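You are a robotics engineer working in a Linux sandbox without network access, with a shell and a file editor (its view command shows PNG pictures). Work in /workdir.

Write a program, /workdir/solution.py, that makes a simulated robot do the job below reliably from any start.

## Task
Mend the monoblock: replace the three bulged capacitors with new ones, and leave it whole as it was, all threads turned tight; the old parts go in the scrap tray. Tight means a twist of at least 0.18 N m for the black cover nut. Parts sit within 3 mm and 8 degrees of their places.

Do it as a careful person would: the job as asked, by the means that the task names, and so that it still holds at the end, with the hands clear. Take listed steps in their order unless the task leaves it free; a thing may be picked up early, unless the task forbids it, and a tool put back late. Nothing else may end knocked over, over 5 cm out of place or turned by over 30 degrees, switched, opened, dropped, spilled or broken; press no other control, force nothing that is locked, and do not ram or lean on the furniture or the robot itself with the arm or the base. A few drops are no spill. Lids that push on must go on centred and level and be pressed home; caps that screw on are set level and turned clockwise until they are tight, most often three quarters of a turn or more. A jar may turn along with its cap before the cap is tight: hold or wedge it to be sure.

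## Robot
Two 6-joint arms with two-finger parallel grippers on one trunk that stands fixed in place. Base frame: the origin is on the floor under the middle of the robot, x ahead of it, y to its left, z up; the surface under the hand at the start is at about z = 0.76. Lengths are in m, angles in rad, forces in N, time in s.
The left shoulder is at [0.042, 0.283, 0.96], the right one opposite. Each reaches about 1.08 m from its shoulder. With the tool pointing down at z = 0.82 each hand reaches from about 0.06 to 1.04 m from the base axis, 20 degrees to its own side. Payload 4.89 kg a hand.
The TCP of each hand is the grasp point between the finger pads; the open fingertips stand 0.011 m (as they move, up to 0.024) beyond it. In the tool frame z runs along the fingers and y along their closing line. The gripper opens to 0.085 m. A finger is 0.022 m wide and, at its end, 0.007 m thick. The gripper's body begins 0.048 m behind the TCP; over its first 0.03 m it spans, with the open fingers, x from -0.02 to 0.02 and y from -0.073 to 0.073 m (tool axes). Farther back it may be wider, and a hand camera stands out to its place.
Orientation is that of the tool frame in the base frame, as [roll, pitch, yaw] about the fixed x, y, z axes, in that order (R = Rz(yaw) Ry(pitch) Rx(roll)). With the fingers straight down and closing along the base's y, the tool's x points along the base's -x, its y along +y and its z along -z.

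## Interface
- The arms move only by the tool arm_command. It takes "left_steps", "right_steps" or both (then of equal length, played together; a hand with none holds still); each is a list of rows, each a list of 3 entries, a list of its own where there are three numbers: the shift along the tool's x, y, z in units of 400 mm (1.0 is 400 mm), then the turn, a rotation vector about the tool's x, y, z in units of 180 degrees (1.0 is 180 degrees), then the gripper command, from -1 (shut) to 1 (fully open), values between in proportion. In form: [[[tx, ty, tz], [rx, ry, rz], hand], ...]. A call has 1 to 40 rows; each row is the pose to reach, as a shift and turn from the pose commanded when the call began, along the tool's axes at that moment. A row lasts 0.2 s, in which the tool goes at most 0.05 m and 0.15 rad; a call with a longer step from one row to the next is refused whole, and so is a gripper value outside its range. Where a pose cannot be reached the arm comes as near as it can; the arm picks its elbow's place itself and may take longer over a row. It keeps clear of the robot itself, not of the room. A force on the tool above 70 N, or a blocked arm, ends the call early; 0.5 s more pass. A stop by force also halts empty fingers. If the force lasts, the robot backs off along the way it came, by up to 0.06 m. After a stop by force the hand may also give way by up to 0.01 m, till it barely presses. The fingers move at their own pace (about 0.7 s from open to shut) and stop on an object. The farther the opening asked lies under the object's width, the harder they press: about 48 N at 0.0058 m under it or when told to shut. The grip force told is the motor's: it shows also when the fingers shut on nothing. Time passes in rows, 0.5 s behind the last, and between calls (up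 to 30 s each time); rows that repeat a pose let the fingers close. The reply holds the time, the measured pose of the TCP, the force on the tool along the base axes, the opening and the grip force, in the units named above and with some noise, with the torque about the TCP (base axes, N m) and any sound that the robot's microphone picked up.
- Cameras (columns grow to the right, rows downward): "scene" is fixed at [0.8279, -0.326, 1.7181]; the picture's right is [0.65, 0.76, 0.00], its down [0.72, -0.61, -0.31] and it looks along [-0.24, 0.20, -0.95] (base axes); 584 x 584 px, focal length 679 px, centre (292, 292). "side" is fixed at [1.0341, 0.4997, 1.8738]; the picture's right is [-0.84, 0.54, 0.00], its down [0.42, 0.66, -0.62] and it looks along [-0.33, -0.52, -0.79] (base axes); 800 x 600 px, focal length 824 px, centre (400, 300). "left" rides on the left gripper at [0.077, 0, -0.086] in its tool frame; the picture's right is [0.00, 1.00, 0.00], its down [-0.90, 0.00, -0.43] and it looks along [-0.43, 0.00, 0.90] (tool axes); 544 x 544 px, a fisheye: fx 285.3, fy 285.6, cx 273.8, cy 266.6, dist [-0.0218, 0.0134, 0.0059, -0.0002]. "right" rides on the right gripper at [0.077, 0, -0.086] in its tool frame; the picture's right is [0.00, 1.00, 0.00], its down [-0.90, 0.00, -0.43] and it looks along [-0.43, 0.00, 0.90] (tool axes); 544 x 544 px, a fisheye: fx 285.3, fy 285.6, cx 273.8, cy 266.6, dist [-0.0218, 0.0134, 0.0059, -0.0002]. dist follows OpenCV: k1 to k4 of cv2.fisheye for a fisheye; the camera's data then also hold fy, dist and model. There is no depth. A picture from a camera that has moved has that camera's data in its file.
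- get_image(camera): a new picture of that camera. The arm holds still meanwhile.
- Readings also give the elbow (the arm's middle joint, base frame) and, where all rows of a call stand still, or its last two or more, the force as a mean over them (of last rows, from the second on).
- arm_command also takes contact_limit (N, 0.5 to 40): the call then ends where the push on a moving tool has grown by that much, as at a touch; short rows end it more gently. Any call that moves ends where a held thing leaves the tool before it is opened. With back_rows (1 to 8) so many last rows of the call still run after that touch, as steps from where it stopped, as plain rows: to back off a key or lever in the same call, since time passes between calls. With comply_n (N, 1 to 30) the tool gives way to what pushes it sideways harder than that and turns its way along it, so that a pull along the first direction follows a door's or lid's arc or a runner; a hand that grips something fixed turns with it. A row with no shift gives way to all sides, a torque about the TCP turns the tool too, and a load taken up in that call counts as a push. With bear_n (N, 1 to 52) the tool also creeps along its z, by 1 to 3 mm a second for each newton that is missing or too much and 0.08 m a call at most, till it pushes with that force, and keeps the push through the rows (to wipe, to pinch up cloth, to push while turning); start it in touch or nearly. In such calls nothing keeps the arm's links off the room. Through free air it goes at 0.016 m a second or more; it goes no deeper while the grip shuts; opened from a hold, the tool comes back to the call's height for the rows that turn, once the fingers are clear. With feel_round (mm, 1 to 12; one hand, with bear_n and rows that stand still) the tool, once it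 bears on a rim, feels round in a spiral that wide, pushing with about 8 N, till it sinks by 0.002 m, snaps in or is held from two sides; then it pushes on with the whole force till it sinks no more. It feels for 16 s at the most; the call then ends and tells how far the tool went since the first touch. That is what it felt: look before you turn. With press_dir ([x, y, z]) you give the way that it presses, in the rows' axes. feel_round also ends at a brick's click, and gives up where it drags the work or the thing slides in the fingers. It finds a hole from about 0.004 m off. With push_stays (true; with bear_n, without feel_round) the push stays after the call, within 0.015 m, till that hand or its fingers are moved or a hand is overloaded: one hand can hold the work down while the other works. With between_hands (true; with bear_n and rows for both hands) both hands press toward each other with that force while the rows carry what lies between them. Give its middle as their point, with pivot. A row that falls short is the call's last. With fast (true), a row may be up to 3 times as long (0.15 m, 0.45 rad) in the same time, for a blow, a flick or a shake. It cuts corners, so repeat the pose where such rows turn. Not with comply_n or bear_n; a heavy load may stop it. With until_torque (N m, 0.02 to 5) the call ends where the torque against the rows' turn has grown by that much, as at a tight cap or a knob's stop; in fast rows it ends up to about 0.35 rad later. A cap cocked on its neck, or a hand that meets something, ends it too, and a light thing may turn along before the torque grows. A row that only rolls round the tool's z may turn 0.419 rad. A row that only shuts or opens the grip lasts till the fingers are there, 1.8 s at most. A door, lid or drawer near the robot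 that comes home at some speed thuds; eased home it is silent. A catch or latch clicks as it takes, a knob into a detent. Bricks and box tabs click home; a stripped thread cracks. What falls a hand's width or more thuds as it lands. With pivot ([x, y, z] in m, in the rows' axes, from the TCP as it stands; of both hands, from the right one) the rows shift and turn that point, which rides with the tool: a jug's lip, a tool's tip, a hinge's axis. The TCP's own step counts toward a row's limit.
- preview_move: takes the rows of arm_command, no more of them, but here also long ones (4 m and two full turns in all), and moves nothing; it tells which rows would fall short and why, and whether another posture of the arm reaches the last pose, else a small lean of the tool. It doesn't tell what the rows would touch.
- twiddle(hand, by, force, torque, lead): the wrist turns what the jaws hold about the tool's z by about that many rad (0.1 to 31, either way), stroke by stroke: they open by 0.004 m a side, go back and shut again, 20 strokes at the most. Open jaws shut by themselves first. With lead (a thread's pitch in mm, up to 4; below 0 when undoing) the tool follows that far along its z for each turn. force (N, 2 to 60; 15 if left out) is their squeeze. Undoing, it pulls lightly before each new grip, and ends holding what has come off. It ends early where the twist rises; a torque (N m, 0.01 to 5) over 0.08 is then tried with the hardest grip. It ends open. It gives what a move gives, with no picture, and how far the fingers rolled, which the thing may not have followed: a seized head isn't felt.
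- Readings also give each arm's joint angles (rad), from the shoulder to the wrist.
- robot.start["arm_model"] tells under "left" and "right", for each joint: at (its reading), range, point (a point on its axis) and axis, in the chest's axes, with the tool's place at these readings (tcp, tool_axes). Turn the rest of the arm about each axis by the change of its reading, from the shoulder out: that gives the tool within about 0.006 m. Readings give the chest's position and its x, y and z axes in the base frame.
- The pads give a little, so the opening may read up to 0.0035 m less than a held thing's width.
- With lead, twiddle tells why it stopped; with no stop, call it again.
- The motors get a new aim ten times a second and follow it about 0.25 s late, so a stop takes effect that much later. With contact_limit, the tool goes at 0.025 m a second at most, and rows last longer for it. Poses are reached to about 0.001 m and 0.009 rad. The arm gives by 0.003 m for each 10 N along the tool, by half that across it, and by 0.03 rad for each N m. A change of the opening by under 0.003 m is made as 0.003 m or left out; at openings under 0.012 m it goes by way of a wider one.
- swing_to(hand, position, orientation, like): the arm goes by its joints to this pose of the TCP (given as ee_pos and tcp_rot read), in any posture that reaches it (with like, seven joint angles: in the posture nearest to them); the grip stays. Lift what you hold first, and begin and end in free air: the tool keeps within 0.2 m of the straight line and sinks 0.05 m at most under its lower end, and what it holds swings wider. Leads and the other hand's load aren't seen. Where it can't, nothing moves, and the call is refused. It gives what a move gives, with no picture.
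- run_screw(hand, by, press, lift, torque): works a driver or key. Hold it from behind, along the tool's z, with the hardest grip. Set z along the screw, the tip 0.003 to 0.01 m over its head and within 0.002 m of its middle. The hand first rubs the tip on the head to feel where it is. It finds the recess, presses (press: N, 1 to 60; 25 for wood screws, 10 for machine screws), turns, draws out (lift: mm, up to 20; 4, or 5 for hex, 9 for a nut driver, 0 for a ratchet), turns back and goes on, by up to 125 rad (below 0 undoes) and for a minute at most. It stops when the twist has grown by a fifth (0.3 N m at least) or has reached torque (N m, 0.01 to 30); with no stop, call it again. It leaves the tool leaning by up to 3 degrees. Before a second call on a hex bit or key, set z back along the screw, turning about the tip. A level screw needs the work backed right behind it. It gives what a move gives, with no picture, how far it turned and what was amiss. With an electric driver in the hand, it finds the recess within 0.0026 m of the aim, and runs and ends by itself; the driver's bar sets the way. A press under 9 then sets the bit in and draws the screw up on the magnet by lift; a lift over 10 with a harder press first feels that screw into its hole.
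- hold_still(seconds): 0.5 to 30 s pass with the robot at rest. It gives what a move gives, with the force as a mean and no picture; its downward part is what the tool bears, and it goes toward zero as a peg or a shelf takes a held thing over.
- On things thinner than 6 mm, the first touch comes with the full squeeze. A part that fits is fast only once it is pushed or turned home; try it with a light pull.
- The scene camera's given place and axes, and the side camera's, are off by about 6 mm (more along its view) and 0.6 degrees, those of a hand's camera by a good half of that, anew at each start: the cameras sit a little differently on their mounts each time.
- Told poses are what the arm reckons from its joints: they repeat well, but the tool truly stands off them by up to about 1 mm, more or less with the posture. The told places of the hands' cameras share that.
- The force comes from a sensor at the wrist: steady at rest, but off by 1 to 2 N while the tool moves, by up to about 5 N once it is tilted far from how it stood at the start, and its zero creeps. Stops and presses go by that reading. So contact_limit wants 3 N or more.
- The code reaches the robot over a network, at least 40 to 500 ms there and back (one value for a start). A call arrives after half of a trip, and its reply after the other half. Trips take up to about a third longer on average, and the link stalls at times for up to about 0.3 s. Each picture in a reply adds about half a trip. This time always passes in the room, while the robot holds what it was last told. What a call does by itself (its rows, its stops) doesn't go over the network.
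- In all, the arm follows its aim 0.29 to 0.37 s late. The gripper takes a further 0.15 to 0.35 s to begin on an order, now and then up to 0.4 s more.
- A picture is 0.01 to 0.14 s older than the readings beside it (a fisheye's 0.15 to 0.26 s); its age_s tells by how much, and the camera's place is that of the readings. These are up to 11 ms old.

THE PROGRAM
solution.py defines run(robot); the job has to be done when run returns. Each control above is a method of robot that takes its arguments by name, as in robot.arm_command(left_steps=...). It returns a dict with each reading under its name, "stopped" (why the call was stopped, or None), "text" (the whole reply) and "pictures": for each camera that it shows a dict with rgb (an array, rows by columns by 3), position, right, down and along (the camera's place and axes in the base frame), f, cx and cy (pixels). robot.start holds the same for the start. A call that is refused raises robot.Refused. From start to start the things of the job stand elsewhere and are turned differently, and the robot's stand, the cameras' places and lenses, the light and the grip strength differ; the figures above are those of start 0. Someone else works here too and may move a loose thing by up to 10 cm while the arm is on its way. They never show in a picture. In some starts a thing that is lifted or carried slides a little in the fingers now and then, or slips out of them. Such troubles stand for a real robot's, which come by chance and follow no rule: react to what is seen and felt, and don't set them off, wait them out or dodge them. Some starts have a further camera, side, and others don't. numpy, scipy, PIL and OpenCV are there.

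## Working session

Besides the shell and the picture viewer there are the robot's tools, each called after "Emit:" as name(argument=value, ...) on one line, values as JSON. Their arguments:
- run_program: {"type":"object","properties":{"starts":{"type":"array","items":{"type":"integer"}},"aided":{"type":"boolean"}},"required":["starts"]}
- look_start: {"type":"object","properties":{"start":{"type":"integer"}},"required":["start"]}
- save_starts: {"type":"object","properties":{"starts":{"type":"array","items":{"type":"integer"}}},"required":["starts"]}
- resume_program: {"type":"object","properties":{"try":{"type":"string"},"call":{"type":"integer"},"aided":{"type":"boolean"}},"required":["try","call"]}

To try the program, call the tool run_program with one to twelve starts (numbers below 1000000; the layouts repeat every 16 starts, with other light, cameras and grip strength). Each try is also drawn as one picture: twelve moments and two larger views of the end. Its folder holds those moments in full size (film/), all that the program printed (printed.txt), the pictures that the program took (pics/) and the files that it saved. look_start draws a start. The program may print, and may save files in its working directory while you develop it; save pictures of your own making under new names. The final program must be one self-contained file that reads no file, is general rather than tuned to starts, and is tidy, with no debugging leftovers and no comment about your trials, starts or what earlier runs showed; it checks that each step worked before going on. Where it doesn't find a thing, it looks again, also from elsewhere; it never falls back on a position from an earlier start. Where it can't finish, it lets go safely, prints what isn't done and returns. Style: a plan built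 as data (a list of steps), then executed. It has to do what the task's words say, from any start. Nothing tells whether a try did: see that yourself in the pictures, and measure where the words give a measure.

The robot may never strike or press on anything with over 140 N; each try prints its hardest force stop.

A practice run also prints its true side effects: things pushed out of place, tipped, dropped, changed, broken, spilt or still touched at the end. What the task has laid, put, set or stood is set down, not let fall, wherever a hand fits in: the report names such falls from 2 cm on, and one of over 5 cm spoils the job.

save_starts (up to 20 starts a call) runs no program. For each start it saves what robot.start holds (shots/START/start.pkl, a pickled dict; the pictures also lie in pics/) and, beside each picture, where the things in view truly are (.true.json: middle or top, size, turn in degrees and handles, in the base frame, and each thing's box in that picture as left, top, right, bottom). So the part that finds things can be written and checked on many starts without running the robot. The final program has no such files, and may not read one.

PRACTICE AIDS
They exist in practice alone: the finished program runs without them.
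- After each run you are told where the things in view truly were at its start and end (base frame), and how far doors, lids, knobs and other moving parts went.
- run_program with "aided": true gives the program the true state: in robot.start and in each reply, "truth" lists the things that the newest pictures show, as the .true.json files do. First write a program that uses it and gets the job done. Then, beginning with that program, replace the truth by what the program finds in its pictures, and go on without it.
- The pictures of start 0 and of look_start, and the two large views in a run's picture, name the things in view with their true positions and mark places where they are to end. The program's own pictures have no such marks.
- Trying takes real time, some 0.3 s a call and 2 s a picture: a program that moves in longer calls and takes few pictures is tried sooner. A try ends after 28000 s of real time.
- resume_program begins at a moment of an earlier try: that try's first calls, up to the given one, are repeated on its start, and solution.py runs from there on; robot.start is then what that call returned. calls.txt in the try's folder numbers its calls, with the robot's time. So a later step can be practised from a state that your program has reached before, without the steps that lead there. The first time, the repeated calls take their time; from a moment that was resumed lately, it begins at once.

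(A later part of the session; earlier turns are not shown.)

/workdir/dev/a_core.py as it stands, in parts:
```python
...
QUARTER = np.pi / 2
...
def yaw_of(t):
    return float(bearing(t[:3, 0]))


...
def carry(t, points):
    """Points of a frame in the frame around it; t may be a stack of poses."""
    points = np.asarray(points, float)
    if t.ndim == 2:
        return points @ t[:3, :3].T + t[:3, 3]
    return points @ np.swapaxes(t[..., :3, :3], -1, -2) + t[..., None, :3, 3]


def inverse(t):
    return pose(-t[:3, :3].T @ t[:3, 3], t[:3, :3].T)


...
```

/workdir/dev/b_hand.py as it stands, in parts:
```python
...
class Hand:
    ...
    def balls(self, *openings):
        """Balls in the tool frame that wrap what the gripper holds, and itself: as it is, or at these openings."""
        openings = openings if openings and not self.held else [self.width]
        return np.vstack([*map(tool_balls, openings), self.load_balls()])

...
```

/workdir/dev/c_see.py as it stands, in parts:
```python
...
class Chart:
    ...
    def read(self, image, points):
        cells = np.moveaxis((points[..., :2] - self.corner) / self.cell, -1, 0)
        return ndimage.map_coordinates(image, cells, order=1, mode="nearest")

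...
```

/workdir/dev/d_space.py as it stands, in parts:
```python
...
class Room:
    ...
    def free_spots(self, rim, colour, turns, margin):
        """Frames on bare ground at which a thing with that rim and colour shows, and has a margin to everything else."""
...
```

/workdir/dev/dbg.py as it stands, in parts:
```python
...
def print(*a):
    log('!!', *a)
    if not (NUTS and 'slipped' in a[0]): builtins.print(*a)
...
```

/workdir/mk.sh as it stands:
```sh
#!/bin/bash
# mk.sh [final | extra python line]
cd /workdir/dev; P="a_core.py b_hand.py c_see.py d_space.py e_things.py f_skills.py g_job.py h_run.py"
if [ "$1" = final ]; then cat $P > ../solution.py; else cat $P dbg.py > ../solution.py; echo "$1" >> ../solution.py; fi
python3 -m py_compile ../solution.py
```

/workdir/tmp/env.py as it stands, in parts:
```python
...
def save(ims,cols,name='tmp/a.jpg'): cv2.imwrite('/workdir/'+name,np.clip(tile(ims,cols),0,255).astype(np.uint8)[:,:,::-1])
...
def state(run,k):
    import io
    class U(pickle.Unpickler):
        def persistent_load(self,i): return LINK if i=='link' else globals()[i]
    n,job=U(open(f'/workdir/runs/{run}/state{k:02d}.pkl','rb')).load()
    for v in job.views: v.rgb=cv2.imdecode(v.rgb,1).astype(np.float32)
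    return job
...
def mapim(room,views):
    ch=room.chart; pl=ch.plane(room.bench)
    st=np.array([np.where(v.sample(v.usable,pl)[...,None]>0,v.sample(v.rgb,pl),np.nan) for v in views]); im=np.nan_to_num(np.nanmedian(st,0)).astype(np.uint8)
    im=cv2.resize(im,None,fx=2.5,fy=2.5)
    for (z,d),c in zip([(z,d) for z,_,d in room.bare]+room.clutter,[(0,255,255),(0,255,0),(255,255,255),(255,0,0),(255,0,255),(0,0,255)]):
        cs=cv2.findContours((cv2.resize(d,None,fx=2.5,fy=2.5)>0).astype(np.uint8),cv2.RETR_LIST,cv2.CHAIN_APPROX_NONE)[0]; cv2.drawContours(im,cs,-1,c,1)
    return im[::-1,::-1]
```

Emit:
run_program(starts=[110,111,112,113,114,115,116,117,118,119])

```text
start 110: the program ran to its end; ended at 1688 s after 871 calls; force stops 0; side effects: none; picture: runs/041_start110/film.png
truly, at the start (base frame, m): finned cover middle [0.788, -0.06, 0.835], turned -90.0 degrees; new capacitor middle [0.832, -0.184, 0.785], turned 52.0 degrees; new capacitor middle [0.845, -0.282, 0.785], turned 158.0 degrees; new capacitor middle [0.896, 0.012, 0.772], turned 160.0 degrees; black cover nut middle [0.788, 0.023, 0.855], turned -90.0 degrees; black cover nut middle [0.788, -0.143, 0.855], turned -90.0 degrees; scrap tray top [0.773, -0.392, 0.776], turned -90.0 degrees; scrap tray middle [0.773, -0.392, 0.784], turned -90.0 degrees; monoblock chassis middle [0.788, -0.057, 0.813], turned -90.0 degrees; teal job board middle [0.758, -0.08, 0.772], turned -90.0 degrees
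truly, at the end (base frame, m): finned cover middle [0.786, -0.061, 0.835], turned -91.0 degrees; new capacitor middle [0.809, -0.103, 0.805], turned -90.0 degrees; new capacitor middle [0.809, -0.018, 0.806], turned -90.0 degrees; new capacitor middle [0.809, -0.06, 0.805], turned -90.0 degrees; black cover nut middle [0.788, 0.022, 0.855], turned 63.0 degrees; black cover nut middle [0.786, -0.144, 0.855], turned 31.0 degrees; bulged capacitor middle [0.823, -0.406, 0.789], turned -87.0 degrees; bulged capacitor middle [0.755, -0.381, 0.789], turned -88.0 degrees; bulged capacitor middle [0.789, -0.373, 0.792], turned -88.0 degrees; scrap tray top [0.773, -0.392, 0.776], turned -90.0 degrees; scrap tray middle [0.773, -0.392, 0.784], turned -90.0 degrees
A cover nut is tight, at 0.29 N m.
A cover nut is tight, at 0.28 N m.
The monoblock is mended.

start 111: the program ran to its end; ended at 1446 s after 726 calls; force stops 0; side effects: none; picture: runs/041_start111/film.png
truly, at the start (base frame, m): finned cover middle [0.738, -0.01, 0.835], turned -90.0 degrees; new capacitor middle [0.779, 0.152, 0.785], turned -40.0 degrees; new capacitor middle [0.621, -0.05, 0.785], turned 23.0 degrees; new capacitor middle [0.601, -0.219, 0.784], turned 81.0 degrees; black cover nut middle [0.738, 0.073, 0.855], turned -90.0 degrees; black cover nut middle [0.738, -0.093, 0.855], turned -90.0 degrees; scrap tray top [0.724, -0.327, 0.776], turned 91.0 degrees; monoblock chassis middle [0.738, -0.007, 0.813], turned -90.0 degrees; teal job board middle [0.708, -0.03, 0.772], turned -90.0 degrees; scrap tray middle [0.724, -0.327, 0.784], turned 91.0 degrees; cross screwdriver middle [0.94, 0.19, 0.775], turned -6.0 degrees; flat screwdriver middle [0.95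, 0.135, 0.775], turned 5.0 degrees; pliers middle [0.94, 0.042, 0.768], turned -10.0 degrees; insulating tape middle [0.89, -0.05, 0.769], turned -90.0 degrees
truly, at the end (base frame, m): finned cover middle [0.737, -0.009, 0.835], turned -91.0 degrees; new capacitor middle [0.759, -0.052, 0.805], turned -90.0 degrees; new capacitor middle [0.759, -0.01, 0.806], turned -90.0 degrees; new capacitor middle [0.76, 0.032, 0.806], turned -90.0 degrees; black cover nut middle [0.738, 0.073, 0.855], turned 155.0 degrees; black cover nut middle [0.737, -0.093, 0.855], turned 70.0 degrees; bulged capacitor middle [0.677, -0.307, 0.789], turned 179.0 degrees; bulged capacitor middle [0.748, -0.301, 0.789], turned -178.0 degrees; bulged capacitor middle [0.716, -0.308, 0.789], turned -179.0 degrees; scrap tray top [0.724, -0.327, 0.776], turned 91.0 degrees; scrap tray middle [0.724, -0.327, 0.784], turned 91.0 degrees
A cover nut is tight, at 0.28 N m.
A cover nut is tight, at 0.28 N m.
The monoblock is mended.

start 112: the program ran to its end; ended at 1399 s after 796 calls; force stops 0; side effects: none; picture: runs/041_start112/film.png
truly, at the start (base frame, m): finned cover middle [0.738, -0.01, 0.835], turned -90.0 degrees; new capacitor middle [0.645, -0.253, 0.784], turned 47.0 degrees; new capacitor middle [0.845, -0.19, 0.778], turned -49.0 degrees; new capacitor middle [0.646, -0.162, 0.784], turned 46.0 degrees; black cover nut middle [0.738, 0.073, 0.855], turned -90.0 degrees; black cover nut middle [0.738, -0.093, 0.855], turned -90.0 degrees; scrap tray top [0.723, -0.342, 0.776], turned -90.0 degrees; monoblock chassis middle [0.738, -0.007, 0.813], turned -90.0 degrees; teal job board middle [0.708, -0.03, 0.772], turned -90.0 degrees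; cross screwdriver middle [0.94, 0.19, 0.775], turned -6.0 degrees; flat screwdriver middle [0.95, 0.135, 0.775], turned 5.0 degrees; pliers middle [0.94, 0.042, 0.768], turned -10.0 degrees; scrap tray middle [0.723, -0.342, 0.784], turned -90.0 degrees; insulating tape middle [0.89, -0.05, 0.769], turned -90.0 degrees; steel parts dish middle [0.92, 0.37, 0.781], turned -90.0 degrees
truly, at the end (base frame, m): finned cover middle [0.739, -0.009, 0.835], turned -90.0 degrees; new capacitor middle [0.761, 0.032, 0.805], turned -90.0 degrees; new capacitor middle [0.76, -0.052, 0.806], turned -90.0 degrees; new capacitor middle [0.76, -0.01, 0.806], turned -90.0 degrees; black cover nut middle [0.739, 0.073, 0.855], turned 19.0 degrees; black cover nut middle [0.738, -0.093, 0.855], turned 12.0 degrees; bulged capacitor middle [0.77, -0.321, 0.789], turned -180.0 degrees; bulged capacitor middle [0.671, -0.364, 0.789], turned 155.0 degrees; bulged capacitor middle [0.72, -0.342, 0.794], turned 180.0 degrees; scrap tray top [0.723, -0.342, 0.776], turned -90.0 degrees; scrap tray middle [0.723, -0.342, 0.784], turned -90.0 degrees
A cover nut is tight, at 0.21 N m.
A cover nut is tight, at 0.23 N m.
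The monoblock is mended.

start 113: the program ran to its end; ended at 614 s after 273 calls; force stops 0; side effects: none; picture: runs/041_start113/film.png
truly, at the start (base frame, m): finned cover middle [0.738, -0.06, 0.835], turned -90.0 degrees; new capacitor middle [0.641, -0.3, 0.784], turned 63.0 degrees; new capacitor middle [0.84, -0.198, 0.772], turned -6.0 degrees; new capacitor middle [0.644, 0.015, 0.784], turned 39.0 degrees; black cover nut middle [0.738, 0.023, 0.855], turned -90.0 degrees; black cover nut middle [0.738, -0.143, 0.855], turned -90.0 degrees; scrap tray top [0.723, -0.392, 0.776], turned -90.0 degrees; monoblock chassis middle [0.738, -0.057, 0.813], turned -90.0 degrees; teal job board middle [0.708, -0.08, 0.772], turned -90.0 degrees; scrap tray middle [0.723, -0.392, 0.784], turned -90.0 degrees
truly, at the end (base frame, m): finned cover middle [0.739, -0.06, 0.835], turned -91.0 degrees; new capacitor middle [0.642, -0.3, 0.785], turned 63.0 degrees; new capacitor middle [0.84, -0.198, 0.772], turned -6.0 degrees; new capacitor middle [0.645, 0.016, 0.785], turned 39.0 degrees; black cover nut middle [0.729, 0.14, 0.779], turned -55.0 degrees; black cover nut middle [0.758, 0.101, 0.779], turned -58.0 degrees; scrap tray top [0.723, -0.392, 0.776], turned -90.0 degrees; scrap tray middle [0.723, -0.392, 0.784], turned -90.0 degrees
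lift off the cover: there is no free place for the cover
let go: there is no free place for the cover
let go: there is no free place for the cover
let go: there is no free place for the cover
lift off the cover: there is no free place for the cover
let go: there is no free place for the cover
let go: there is no free place for the cover
let go: there is no free place for the cover
lift off the cover: there is no free place for the cover
let go: there is no free place for the cover
let go: there is no free place for the cover
let go: there is no free place for the cover
lift off the cover: there is no free place for the cover
let go: there is no free place for the cover
let go: there is no free place for the cover
let go: there is no free place for the cover
lift off the cover: there is no free place for the cover
let go: there is no free place for the cover
let go: there is no free place for the cover
let go: there is no free place for the cover
lift off the cover: there is no free place for the cover
let go: there is no free place for the cover
let go: there is no free place for the cover
let go: there is no free place for the cover
Not done: lift off the cover; lift off the hold-down bar; pull a bulged capacitor and scrap it; pull a bulged capacitor and scrap it; pull a bulged capacitor and scrap it; fit a new capacitor; fit a new capacitor; fit a new capacitor; put the hold-down bar back; put the cover back; screw a cover nut tight; screw a cover nut tight; take the hands clear

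start 114: the program ran to its end; ended at 1792 s after 847 calls; force stops 0; side effects: none; picture: runs/041_start114/film.png
truly, at the start (base frame, m): finned cover middle [0.838, -0.01, 0.835], turned -90.0 degrees; new capacitor middle [0.824, -0.142, 0.784], turned 87.0 degrees; new capacitor middle [0.736, -0.165, 0.784], turned -55.0 degrees; new capacitor middle [0.946, 0.022, 0.772], turned 31.0 degrees; black cover nut middle [0.838, 0.073, 0.855], turned -90.0 degrees; black cover nut middle [0.838, -0.093, 0.855], turned -90.0 degrees; scrap tray top [0.825, -0.326, 0.776], turned 70.0 degrees; scrap tray middle [0.825, -0.326, 0.784], turned 70.0 degrees; monoblock chassis middle [0.838, -0.007, 0.813], turned -90.0 degrees
truly, at the end (base frame, m): finned cover middle [0.84, -0.009, 0.835], turned -90.0 degrees; new capacitor middle [0.861, -0.009, 0.805], turned -90.0 degrees; new capacitor middle [0.861, 0.032, 0.805], turned -90.0 degrees; new capacitor middle [0.861, -0.052, 0.806], turned -90.0 degrees; black cover nut middle [0.839, 0.073, 0.855], turned 113.0 degrees; black cover nut middle [0.839, -0.093, 0.855], turned 37.0 degrees; bulged capacitor middle [0.791, -0.313, 0.789], turned -109.0 degrees; bulged capacitor middle [0.828, -0.325, 0.789], turned -111.0 degrees; bulged capacitor middle [0.879, -0.319, 0.789], turned -21.0 degrees; scrap tray top [0.825, -0.326, 0.776], turned 70.0 degrees
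A cover nut is tight, at 0.21 N m.
A cover nut is tight, at 0.21 N m.
The monoblock is mended.

start 115: the program ran to its end; ended at 2193 s after 1159 calls; force stops 0; side effects: none; picture: runs/041_start115/film.png
truly, at the start (base frame, m): finned cover middle [0.788, -0.01, 0.835], turned -90.0 degrees; new capacitor middle [0.73, -0.142, 0.785], turned 73.0 degrees; new capacitor middle [0.673, -0.082, 0.785], turned 21.0 degrees; new capacitor middle [0.691, -0.247, 0.785], turned -57.0 degrees; black cover nut middle [0.788, 0.073, 0.855], turned -90.0 degrees; black cover nut middle [0.788, -0.093, 0.855], turned -90.0 degrees; scrap tray top [0.773, -0.342, 0.776], turned -90.0 degrees; scrap tray middle [0.773, -0.342, 0.784], turned -90.0 degrees; teal job board middle [0.758, -0.03, 0.772], turned -90.0 degrees; monoblock chassis middle [0.788, -0.007, 0.813], turned -90.0 degrees
truly, at the end (base frame, m): finned cover middle [0.789, -0.011, 0.835], turned -90.0 degrees; new capacitor middle [0.811, -0.011, 0.805], turned -90.0 degrees; new capacitor middle [0.811, -0.052, 0.806], turned -90.0 degrees; new capacitor middle [0.811, 0.031, 0.805], turned -90.0 degrees; black cover nut middle [0.789, 0.073, 0.855], turned 10.0 degrees; black cover nut middle [0.789, -0.093, 0.855], turned 65.0 degrees; bulged capacitor middle [0.723, -0.353, 0.789], turned 178.0 degrees; bulged capacitor middle [0.826, -0.32, 0.789], turned 161.0 degrees; bulged capacitor middle [0.773, -0.342, 0.794], turned 180.0 degrees; scrap tray top [0.773, -0.342, 0.776], turned -90.0 degrees; scrap tray middle [0.773, -0.342, 0.784], turned -90.0 degrees
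fit a new capacitor: a new capacitor does not go into its socket
let go: there is no free place for a new capacitor
let go: there is no free place for a new capacitor
let go: there is no free place for a new capacitor
A cover nut is tight, at 0.29 N m.
A cover nut is tight, at 0.28 N m.
The monoblock is mended.

start 116: the program ran to its end; ended at 1448 s after 800 calls; force stops 0; side effects: none; picture: runs/041_start116/film.png
truly, at the start (base frame, m): finned cover middle [0.838, -0.01, 0.835], turned -90.0 degrees; new capacitor middle [0.732, -0.107, 0.784], turned 112.0 degrees; new capacitor middle [0.709, -0.171, 0.784], turned 89.0 degrees; new capacitor middle [0.899, -0.144, 0.784], turned 29.0 degrees; black cover nut middle [0.838, 0.073, 0.855], turned -90.0 degrees; black cover nut middle [0.838, -0.093, 0.855], turned -90.0 degrees; scrap tray top [0.823, -0.342, 0.776], turned -90.0 degrees; scrap tray middle [0.823, -0.342, 0.784], turned -90.0 degrees; teal job board middle [0.808, -0.03, 0.772], turned -90.0 degrees; monoblock chassis middle [0.838, -0.007, 0.813], turned -90.0 degrees
truly, at the end (base frame, m): finned cover middle [0.839, -0.012, 0.835], turned -90.0 degrees; new capacitor middle [0.86, -0.053, 0.805], turned -90.0 degrees; new capacitor middle [0.86, 0.031, 0.806], turned -90.0 degrees; new capacitor middle [0.86, -0.011, 0.805], turned -90.0 degrees; black cover nut middle [0.837, 0.072, 0.855], turned 107.0 degrees; black cover nut middle [0.839, -0.094, 0.855], turned -92.0 degrees; bulged capacitor middle [0.777, -0.323, 0.789], turned 164.0 degrees; bulged capacitor middle [0.857, -0.367, 0.789], turned 178.0 degrees; bulged capacitor middle [0.815, -0.368, 0.789], turned 179.0 degrees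; scrap tray top [0.823, -0.342, 0.776], turned -90.0 degrees
A cover nut is tight, at 0.30 N m.
A cover nut is tight, at 0.28 N m.
The monoblock is mended.

start 117: the program ran to its end; ended at 1672 s after 826 calls; force stops 0; side effects: none; picture: runs/041_start117/film.png
truly, at the start (base frame, m): finned cover middle [0.788, -0.06, 0.835], turned -90.0 degrees; new capacitor middle [0.765, -0.199, 0.784], turned 46.0 degrees; new capacitor middle [0.7, -0.312, 0.784], turned 103.0 degrees; new capacitor middle [0.844, -0.225, 0.784], turned 112.0 degrees; black cover nut middle [0.788, 0.023, 0.855], turned -90.0 degrees; black cover nut middle [0.788, -0.143, 0.855], turned -90.0 degrees; scrap tray top [0.773, -0.392, 0.776], turned -90.0 degrees; scrap tray middle [0.773, -0.392, 0.784], turned -90.0 degrees
truly, at the end (base frame, m): finned cover middle [0.789, -0.062, 0.835], turned -90.0 degrees; new capacitor middle [0.811, -0.103, 0.805], turned -90.0 degrees; new capacitor middle [0.811, -0.019, 0.806], turned -90.0 degrees; new capacitor middle [0.811, -0.061, 0.805], turned -90.0 degrees; black cover nut middle [0.789, 0.022, 0.855], turned 135.0 degrees; black cover nut middle [0.788, -0.144, 0.855], turned 103.0 degrees; bulged capacitor middle [0.738, -0.412, 0.789], turned -179.0 degrees; bulged capacitor middle [0.808, -0.367, 0.789], turned -179.0 degrees; bulged capacitor middle [0.773, -0.367, 0.789], turned -179.0 degrees; scrap tray top [0.773, -0.393, 0.776], turned -90.0 degrees; scrap tray middle [0.773, -0.393, 0.784], turned -90.0 degrees
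A cover nut is tight, at 0.21 N m.
A cover nut is tight, at 0.21 N m.
The monoblock is mended.

start 118: the program ran to its end; ended at 1474 s after 777 calls; force stops 0; side effects: none; picture: runs/041_start118/film.png
truly, at the start (base frame, m): finned cover middle [0.738, -0.01, 0.835], turned -90.0 degrees; new capacitor middle [0.633, -0.151, 0.784], turned -80.0 degrees; new capacitor middle [0.636, -0.23, 0.784], turned 5.0 degrees; new capacitor middle [0.629, 0.007, 0.784], turned 45.0 degrees; black cover nut middle [0.738, 0.073, 0.855], turned -90.0 degrees; black cover nut middle [0.738, -0.093, 0.855], turned -90.0 degrees; scrap tray top [0.746, -0.342, 0.776], turned -64.0 degrees; scrap tray middle [0.746, -0.342, 0.784], turned -64.0 degrees; monoblock chassis middle [0.738, -0.007, 0.813], turned -90.0 degrees; teal job board middle [0.708, -0.03, 0.772], turned -90.0 degrees; sponge middle [0.9, -0.32, 0.776]
truly, at the end (base frame, m): finned cover middle [0.739, -0.01, 0.835], turned -90.0 degrees; new capacitor middle [0.761, -0.011, 0.806], turned -90.0 degrees; new capacitor middle [0.761, 0.032, 0.805], turned -90.0 degrees; new capacitor middle [0.761, -0.052, 0.806], turned -90.0 degrees; black cover nut middle [0.739, 0.073, 0.855], turned 73.0 degrees; black cover nut middle [0.739, -0.093, 0.855], turned -84.0 degrees; bulged capacitor middle [0.704, -0.362, 0.794], turned -155.0 degrees; bulged capacitor middle [0.785, -0.299, 0.788], turned -179.0 degrees; bulged capacitor middle [0.758, -0.35, 0.794], turned -155.0 degrees; scrap tray top [0.746, -0.342, 0.776], turned -64.0 degrees; scrap tray middle [0.746, -0.342, 0.784], turned -64.0 degrees
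unscrew a cover nut: the cover nut slipped out of the fingers
A cover nut is tight, at 0.28 N m.
A cover nut is tight, at 0.28 N m.
The monoblock is mended.

start 119: the program ran to its end; ended at 1498 s after 770 calls; force stops 0; side effects: none; picture: runs/041_start119/film.png
truly, at the start (base frame, m): finned cover middle [0.838, -0.01, 0.835], turned -90.0 degrees; new capacitor middle [0.723, -0.184, 0.785], turned 25.0 degrees; new capacitor middle [0.946, 0.009, 0.772], turned -159.0 degrees; new capacitor middle [0.781, -0.145, 0.785], turned -30.0 degrees; black cover nut middle [0.838, 0.073, 0.855], turned -90.0 degrees; black cover nut middle [0.838, -0.093, 0.855], turned -90.0 degrees; scrap tray top [0.769, -0.316, 0.776], turned -88.0 degrees; scrap tray middle [0.769, -0.316, 0.784], turned -88.0 degrees; monoblock chassis middle [0.838, -0.007, 0.813], turned -90.0 degrees; teal job board middle [0.808, -0.03, 0.772], turned -90.0 degrees
truly, at the end (base frame, m): finned cover middle [0.837, -0.012, 0.835], turned -90.0 degrees; new capacitor middle [0.86, -0.012, 0.805], turned -90.0 degrees; new capacitor middle [0.86, -0.054, 0.805], turned -90.0 degrees; new capacitor middle [0.86, 0.03, 0.805], turned -90.0 degrees; black cover nut middle [0.838, 0.071, 0.855], turned -37.0 degrees; black cover nut middle [0.838, -0.095, 0.855], turned 64.0 degrees; bulged capacitor middle [0.817, -0.314, 0.794], turned -177.0 degrees; bulged capacitor middle [0.731, -0.292, 0.788], turned -175.0 degrees; bulged capacitor middle [0.769, -0.338, 0.792], turned -178.0 degrees; scrap tray top [0.769, -0.316, 0.776], turned -88.0 degrees; scrap tray middle [0.769, -0.316, 0.784], turned -88.0 degrees
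A cover nut is tight, at 0.32 N m.
A cover nut is tight, at 0.30 N m.
The monoblock is mended.
```

```bash
cd /workdir && cat dev/d_space.py && ./mk.sh "STOP=4"
```

```text
# ---------------------------------------------------------------- room to move

def block(frame, half_x, half_y, top, x=0.0, y=0.0, rounding=0.0):
    """An upright solid on the bench, given in a frame: place, heading, half sizes, corner radius, top."""
    place = carry(frame, (x, y, top))
    return vec(place[:2], yaw_of(frame), half_x, half_y, rounding, place[2])


def outline_distance(solid, points):
    x, y, yaw, half_x, half_y, rounding, _ = solid
    dx, dy = points[..., 0] - x, points[..., 1] - y
    u = np.abs(dx * np.cos(yaw) + dy * np.sin(yaw)) - half_x + rounding
    v = np.abs(dy * np.cos(yaw) - dx * np.sin(yaw)) - half_y + rounding
    return corner_distance(u, v) - rounding


def corner_distance(u, v):
    return np.hypot(np.maximum(u, 0), np.maximum(v, 0)) + np.minimum(np.maximum(u, v), 0)


class Room:
    """What stands on the bench: the known things, and outlines of the clutter behind them at a few heights."""

    FAR = 0.03

    def __init__(self, bench, things):
        self.bench, self.things = bench, things
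        self.chart, self.open_part, self.clutter, self.bare = None, None, [], []

    def solids(self, skip=()):
        return [solid for thing in self.things if thing.frame is not None and thing not in skip for solid in thing.solids()]

    def parking(self, side):
        """Where the idle hand of that side waits."""
        return vec(0.5, np.sign(side) * 0.45, self.bench + 0.34)

    def holds(self, point):
        """Whether a point is over the open part of the bench, the only place where things are sought."""
        return self.open_part is None or outline_distance(self.open_part, point) < 0

    def floor(self, point, skip=()):
        """The height of the highest broad surface under a point."""
        return max([self.bench] + [s[6] for s in self.solids(skip) if min(s[3:5]) > 0.014 and outline_distance(s, point) < 0])

    def hides(self, view, point):
        """Whether something broad stands between a camera and a point."""
        line = np.linspace(point + UP * 0.008, view.eye, 30)[1:]
        return any(((outline_distance(s, line) < 0) & (line[:, 2] < s[6])).any() for s in self.solids() if min(s[3:5]) > 0.03)

    def in_sight(self, view, point):
        return bool(view.sample(view.usable, point[None])[0]) and not self.hides(view, point)

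    def map(self, views, board, caps):
        """Whatever is neither wood nor board is clutter, up to where some view sees past it."""
        self.chart = chart = Chart(board.frame[:3, 3] + [0.06, 0, 0], (0.28, 0.62), 0.002)
        cells = chart.plane(0)
        off_board = outline_distance(board.solids()[0], cells)
        behind = (off_board > 0.002) & (cells[..., 0] > board.frame[0, 3] - 0.1)
        off_caps = np.min([outline_distance(cap.solids()[0], cells) for cap in caps] + [np.ones(chart.shape)], 0)

        def distance(mask):
            return (ndimage.distance_transform_edt(~mask) - ndimage.distance_transform_edt(mask) - 0.5 + mask) * chart.cell

        def covered(colours, height):
            shown, seen = chart.votes(views, colours, self.bench + height)
            return shown < np.minimum(1.2, 0.45 * seen + 0.01)

        def without_specks(mask):
            patches = ndimage.label(ndimage.binary_opening(mask, np.ones((2, 2))))[0]
            return (patches > 0) & (np.bincount(patches.ravel())[patches] > 60)

        self.clutter = [(self.bench + top, distance(without_specks(covered(["wood", "teal"], section) & behind & (off_caps > spare))))
                        for section, top, spare in ((0.009, 0.018, 0.002), (0.027, 0.033, 0.014), (0.045, 0.05, 0.02))]
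        beside = (off_board > 0) & (np.abs(cells[..., 0] - board.frame[0, 3]) < 0.115)
        grounds = ((["teal", "white"], BOARD_HEIGHT, off_board < 0), (["teal"], BOARD_HEIGHT, off_board < 0), (["wood"], 0, beside))
        self.bare = [(self.bench + height, colours, distance(ndimage.binary_opening(covered(colours, height) | ~area, np.ones((3, 3)))))
                     for colours, height, area in grounds]

    def gaps(self, points, radii, skip=()):
        """How far each ball is from the nearest thing, up to FAR."""
        flat, radii = points.reshape(-1, 3), np.broadcast_to(radii, points.shape[:-1]).reshape(-1)
        low = flat[:, 2] - radii
        gap = np.minimum(low - self.bench, self.FAR)
        for solid in self.solids(skip):
            k = np.flatnonzero(low < solid[6] + self.FAR)
            k = k[np.abs(flat[k, :2] - solid[:2]).max(1) < np.hypot(*solid[3:5]) + radii[k] + self.FAR]
            gap[k] = np.minimum(gap[k], corner_distance(outline_distance(solid, flat[k]), flat[k, 2] - solid[6]) - radii[k])
        for top, distance in self.clutter:
            k = np.flatnonzero(low < top + self.FAR)
            gap[k] = np.minimum(gap[k], corner_distance(self.chart.read(distance, flat[k]), flat[k, 2] - top) - radii[k])
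        return gap.reshape(points.shape[:-1])

    def clearance(self, tools, balls, skip=()):
        """The least gap of a set of balls at each tool pose."""
        return self.gaps(carry(np.asarray(tools), balls[:, :3]), balls[:, 3], skip).min(-1)

    def arm_clearance(self, chain, tools):
        joints = chain.links(chain.joints(tools)[0])[1]
        return self.gaps(joints, 0.07).min(-1)

    def leeway(self, hand, tools, opening, skip=(), lift=0.03):
        """The least gap of the gripper at each pose and on the way in; -1 where the arm cannot work there."""
        tools = np.asarray(tools).reshape(-1, 4, 4)
        way = np.stack([backed(tools, by) for by in (0, 0.012, 0.026, HOVER)] + [pose(UP * lift) @ tools])
        good = hand.chain.joints(way)[1].min(0) > 0.002
        good &= np.linalg.norm(backed(way, 0.16)[..., :3, 3] - self.parking(-hand.chain.base[1]), axis=-1).min(0) > 0.2
        good[good] = self.arm_clearance(hand.chain, way[::3, good]).min(0) > 0.004
        balls = np.vstack([finger_balls(opening), body_balls(opening) + [0, 0, 0, 0.003]])
        gap = np.full(len(tools), -1.0)
        gap[good] = self.clearance(way[:3, good], balls, skip).min(0)
        return gap

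    def free_spots(self, rim, colour, turns, margin):
        """Frames on bare ground at which a thing with that rim and colour shows, and has a margin to everything else."""
        outline = np.unique(np.vstack([rim * [share, share, 0] for share in (1, 0.66, 0.33, 0)]).round(4), axis=0)
        spots = []
        for level, bare in ((level, bare) for level, colours, bare in self.bare if colour not in colours):
            places = self.chart.place(np.argwhere(bare[::5, ::5] > np.abs(outline).max(0)[:2].min() + 0.006) * 5, level)
            frames = spread([flat_pose(0, 0, 0, turn) for turn in turns], places)
            frames = frames[self.chart.read(bare, carry(frames, outline)).min(1, initial=1) > 0.006]
            for solid in self.solids():
                if solid[6] > level + 0.003:
                    frames = frames[outline_distance(solid, carry(frames, outline)).min(1, initial=1) > margin]
            spots.append(frames)
        return np.unique(np.concatenate(spots), axis=0)


def tip_depth(opening):
    """How far the fingertips stand beyond the TCP."""
    return np.sqrt(0.0575 ** 2 - (opening / 2 - 0.0057) ** 2) - 0.0335


def finger_balls(opening):
    half, tip = opening / 2, tip_depth(opening)
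    one = np.vstack([grid(np.linspace(-0.01, 0.01, 5), [half + 0.001, half + 0.006], [tip - 0.001], [0.001]),
                     grid([-0.0075, 0, 0.0075], [half + 0.0035], tip - np.arange(0.006, 0.037, 0.0075), [0.0035]),
                     grid([-0.0025, 0.0025], [half + 0.009], tip - vec(0.013, 0.02, 0.027, 0.034), [0.0048])])
    return np.vstack([one, one * [1, -1, 1, 1]])


def body_balls(opening):
    half, tip = opening / 2, tip_depth(opening)
    knuckle, heel = vec(half + 0.005, tip - 0.043), vec(half + 0.022, tip - 0.05)
    outer = vec(min(0.056 + 0.33 * half, 0.062), -0.064 - 0.58 * half)
    links = [(0.007, (knuckle + heel) / 2)] + [(0.007, p) for p in np.linspace(heel, outer, 5)]
    links += [(0.012, p) for p in np.linspace(knuckle, (0.0127, -0.083), 4)]
    one = np.array([(side * x, y, z, 0.0075) for x, (y, z) in links for side in (-1, 1)])
    rim = heading(np.arange(12) * np.pi / 6) * 0.03 - UP * 0.113
    camera = carry(pose((0.0825, 0, -0.101), spin([0, -0.445, 0])), grid(*[[-0.007, 0.007]] * 3))
    return np.vstack([one, one * [1, -1, 1, 1],
                      grid([0], [-0.022, 0, 0.022], [-0.07, -0.09], [0.02]),
                      np.c_[rim, np.full(12, 0.009)], grid([0], [0], [-0.14, -0.17, -0.2], [0.041]),
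                      grid([-0.049, -0.035], [-0.011, 0.011], [-0.092, -0.104, -0.116], [0.0075]),
                      np.c_[camera, np.full(8, 0.008)], [(0.048, 0, -0.12, 0.008), (0.063, 0, -0.113, 0.008)]])


def tool_balls(opening):
    return np.vstack([finger_balls(opening), body_balls(opening)])


def arm_balls(hand, tool, opening):
    """Balls in the base frame around a gripper and its wrist."""
    balls = tool_balls(opening)[::2] + [0, 0, 0, 0.003]
    joints = hand.chain.links(hand.chain.joints(tool)[0])[1]
    return np.vstack([np.c_[carry(tool, balls[:, :3]), balls[:, 3]], np.c_[joints, np.full(4, 0.06)]])


def ball_gap(a, b):
    return (cdist(a[:, :3], b[:, :3]) - a[:, 3:] - b[:, 3]).min()


def route(room, hand, goal, other_arm, margin=0.014):
    """The lowest clear way to a pose: up, across (gently with a load), down. Near its ends it may be as tight as they are."""
    chain, start, balls, pace = hand.chain, hand.aim, hand.sweep(), 0.022 if hand.held else 0.045
    ends = np.array([start[:3, 3], goal[:3, 3]])
    tight = np.minimum(room.clearance([start, goal], balls) - 0.001, margin)
    arm_tight = min(room.arm_clearance(chain, start) - 0.002, 0)
    arms_apart = min(ball_gap(arm_balls(hand, start, hand.opening), other_arm) - 0.001, 0.004)
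    for level in ends[:, 2].min() + np.arange(0, 0.24, 0.012):
        a, b = (shifted(t, UP * max(0, level - t[2, 3])) for t in (start, goal))
        path, legs = [start], []
        for leg, poses in enumerate((straight(start, a, 0.03), chain.swing(a, b, pace), straight(b, goal, 0.03))):
            for t in poses:
                t = goal if np.allclose(t, goal) else chain.within_reach(t, 0.003)
                path += straight(path[-1], t, 0.048, 0.147) if not np.allclose(t, path[-1], atol=1e-5) else []
            path += path[-1:] if len(path) > len(legs) + 1 else []
            legs += [leg] * (len(path) - len(legs) - 1)
        if not legs:
            return [goal]
        tools, legs = map(np.array, zip(*[(t, leg) for a, b, leg in zip(path, path[1:], legs) for t in straight(a, b, 0.008, 0.05)]))
        across = (np.maximum(tight, 0) + 0.005 + 0.3 * cdist(tools[:, :2, 3], ends[:, :2])).min(1).clip(None, margin)
        if ((chain.joints(tools)[1] > 0).all() and (room.arm_clearance(chain, tools) > arm_tight * (legs == 0)).all()
                and (room.clearance(tools, balls) >= np.choose(legs, [tight[0], across, tight[1]])).all()
                and all(ball_gap(arm_balls(hand, t, hand.opening), other_arm) > arms_apart for t in path[1:])):
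            return path[1:]
    raise Trouble("there is no clear way for the arm")
```

View /workdir/runs/041_start113/film.png

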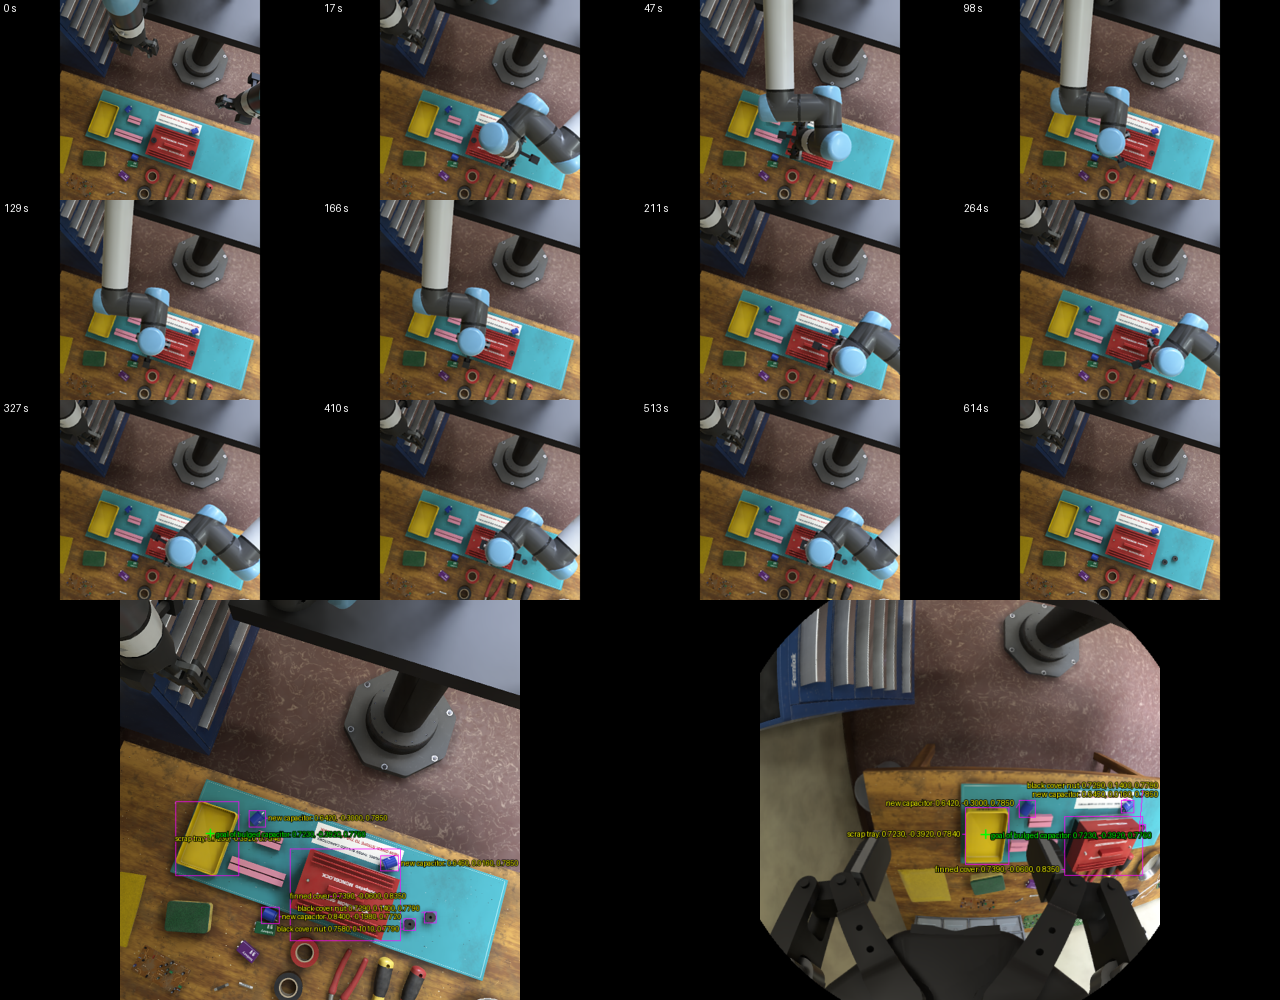

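Emit:
run_program(starts=[113], aided=true)

```text
start 113: the program ran to its end; ended at 326 s after 155 calls; force stops 0; side effects: none; picture: runs/042_start113/film.png
truly, at the start (base frame, m): finned cover middle [0.738, -0.06, 0.835], turned -90.0 degrees; new capacitor middle [0.641, -0.3, 0.784], turned 63.0 degrees; new capacitor middle [0.84, -0.198, 0.772], turned -6.0 degrees; new capacitor middle [0.644, 0.015, 0.784], turned 39.0 degrees; black cover nut middle [0.738, 0.023, 0.855], turned -90.0 degrees; black cover nut middle [0.738, -0.143, 0.855], turned -90.0 degrees; scrap tray top [0.723, -0.392, 0.776], turned -90.0 degrees; monoblock chassis middle [0.738, -0.057, 0.813], turned -90.0 degrees; teal job board middle [0.708, -0.08, 0.772], turned -90.0 degrees; scrap tray middle [0.723, -0.392, 0.784], turned -90.0 degrees
truly, at the end (base frame, m): finned cover middle [0.738, -0.06, 0.835], turned -90.0 degrees; new capacitor middle [0.642, -0.299, 0.785], turned 63.0 degrees; new capacitor middle [0.84, -0.198, 0.772], turned -6.0 degrees; new capacitor middle [0.645, 0.016, 0.785], turned 39.0 degrees; black cover nut middle [0.727, 0.14, 0.779], turned -54.0 degrees; black cover nut middle [0.758, 0.1, 0.779], turned -57.0 degrees; scrap tray top [0.723, -0.392, 0.776], turned -90.0 degrees; monoblock chassis middle [0.738, -0.056, 0.813], turned -90.0 degrees; cross screwdriver middle [0.94, 0.14, 0.775], turned -6.0 degrees; flat screwdriver middle [0.95, 0.085, 0.775], turned 5.0 degrees; teal job board middle [0.708, -0.08, 0.772], turned -90.0 degrees; pliers middle [0.94, -0.008, 0.768], turned -10.0 degrees; steel parts dish middle [0.92, 0.32, 0.781], turned -90.0 degrees; insulating tape middle [0.89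, -0.1, 0.769], turned -90.0 degrees; insulating tape middle [0.97, -0.11, 0.769], turned -90.0 degrees; old timer board middle [1.075, 0.15, 0.764], turned -65.0 degrees
LEFT 13 t 325.3
```

```bash
cd /workdir && cat > tmp/cov.py <<'EOF'
exec(open('/workdir/tmp/env.py').read())
ims=[]
for run in sorted(glob.glob('/workdir/runs/03[3-8]_*'))+['/workdir/runs/042_start113']:
    run=run.split('/')[-1]
    if not os.path.exists(f'/workdir/runs/{run}/state02.pkl'): continue
    out=[]
    for k in (2,4):
        job=state(run,k); c=job.cover
        turns=yaw_of(job.board.frame)+np.arange(4)*QUARTER
        fr=job.room.free_spots(c.balls()[:,:3],'red',turns,0.012)
        rel=carry(inverse(job.chassis.frame),fr[:,:3,3]) if len(fr) else np.zeros((0,3))
        b=rel[:,2]>-0.006
        out.append('board %d y%s bench %d y%s'%(b.sum(), np.unique(np.abs(rel[b,1]).round(2)), (~b).sum(), np.unique(np.abs(rel[~b,1]).round(2))))
    print(run,' | '.join(out), [np.round(n.frame[:2,3]-job.chassis.frame[:2,3],3).tolist() for n in job.nuts])
save([mapim(job.room,job.views)],1)
EOF
python3 tmp/cov.py | cut -c1-260
```

```text
Traceback (most recent call last):
  File "/workdir/tmp/cov.py", line 8, in <module>
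    job=state(run,k); c=job.cover
  File "<string>", line 38, in state
FileNotFoundError: [Errno 2] No such file or directory: '/workdir/runs/033_start80/state04.pkl'
```

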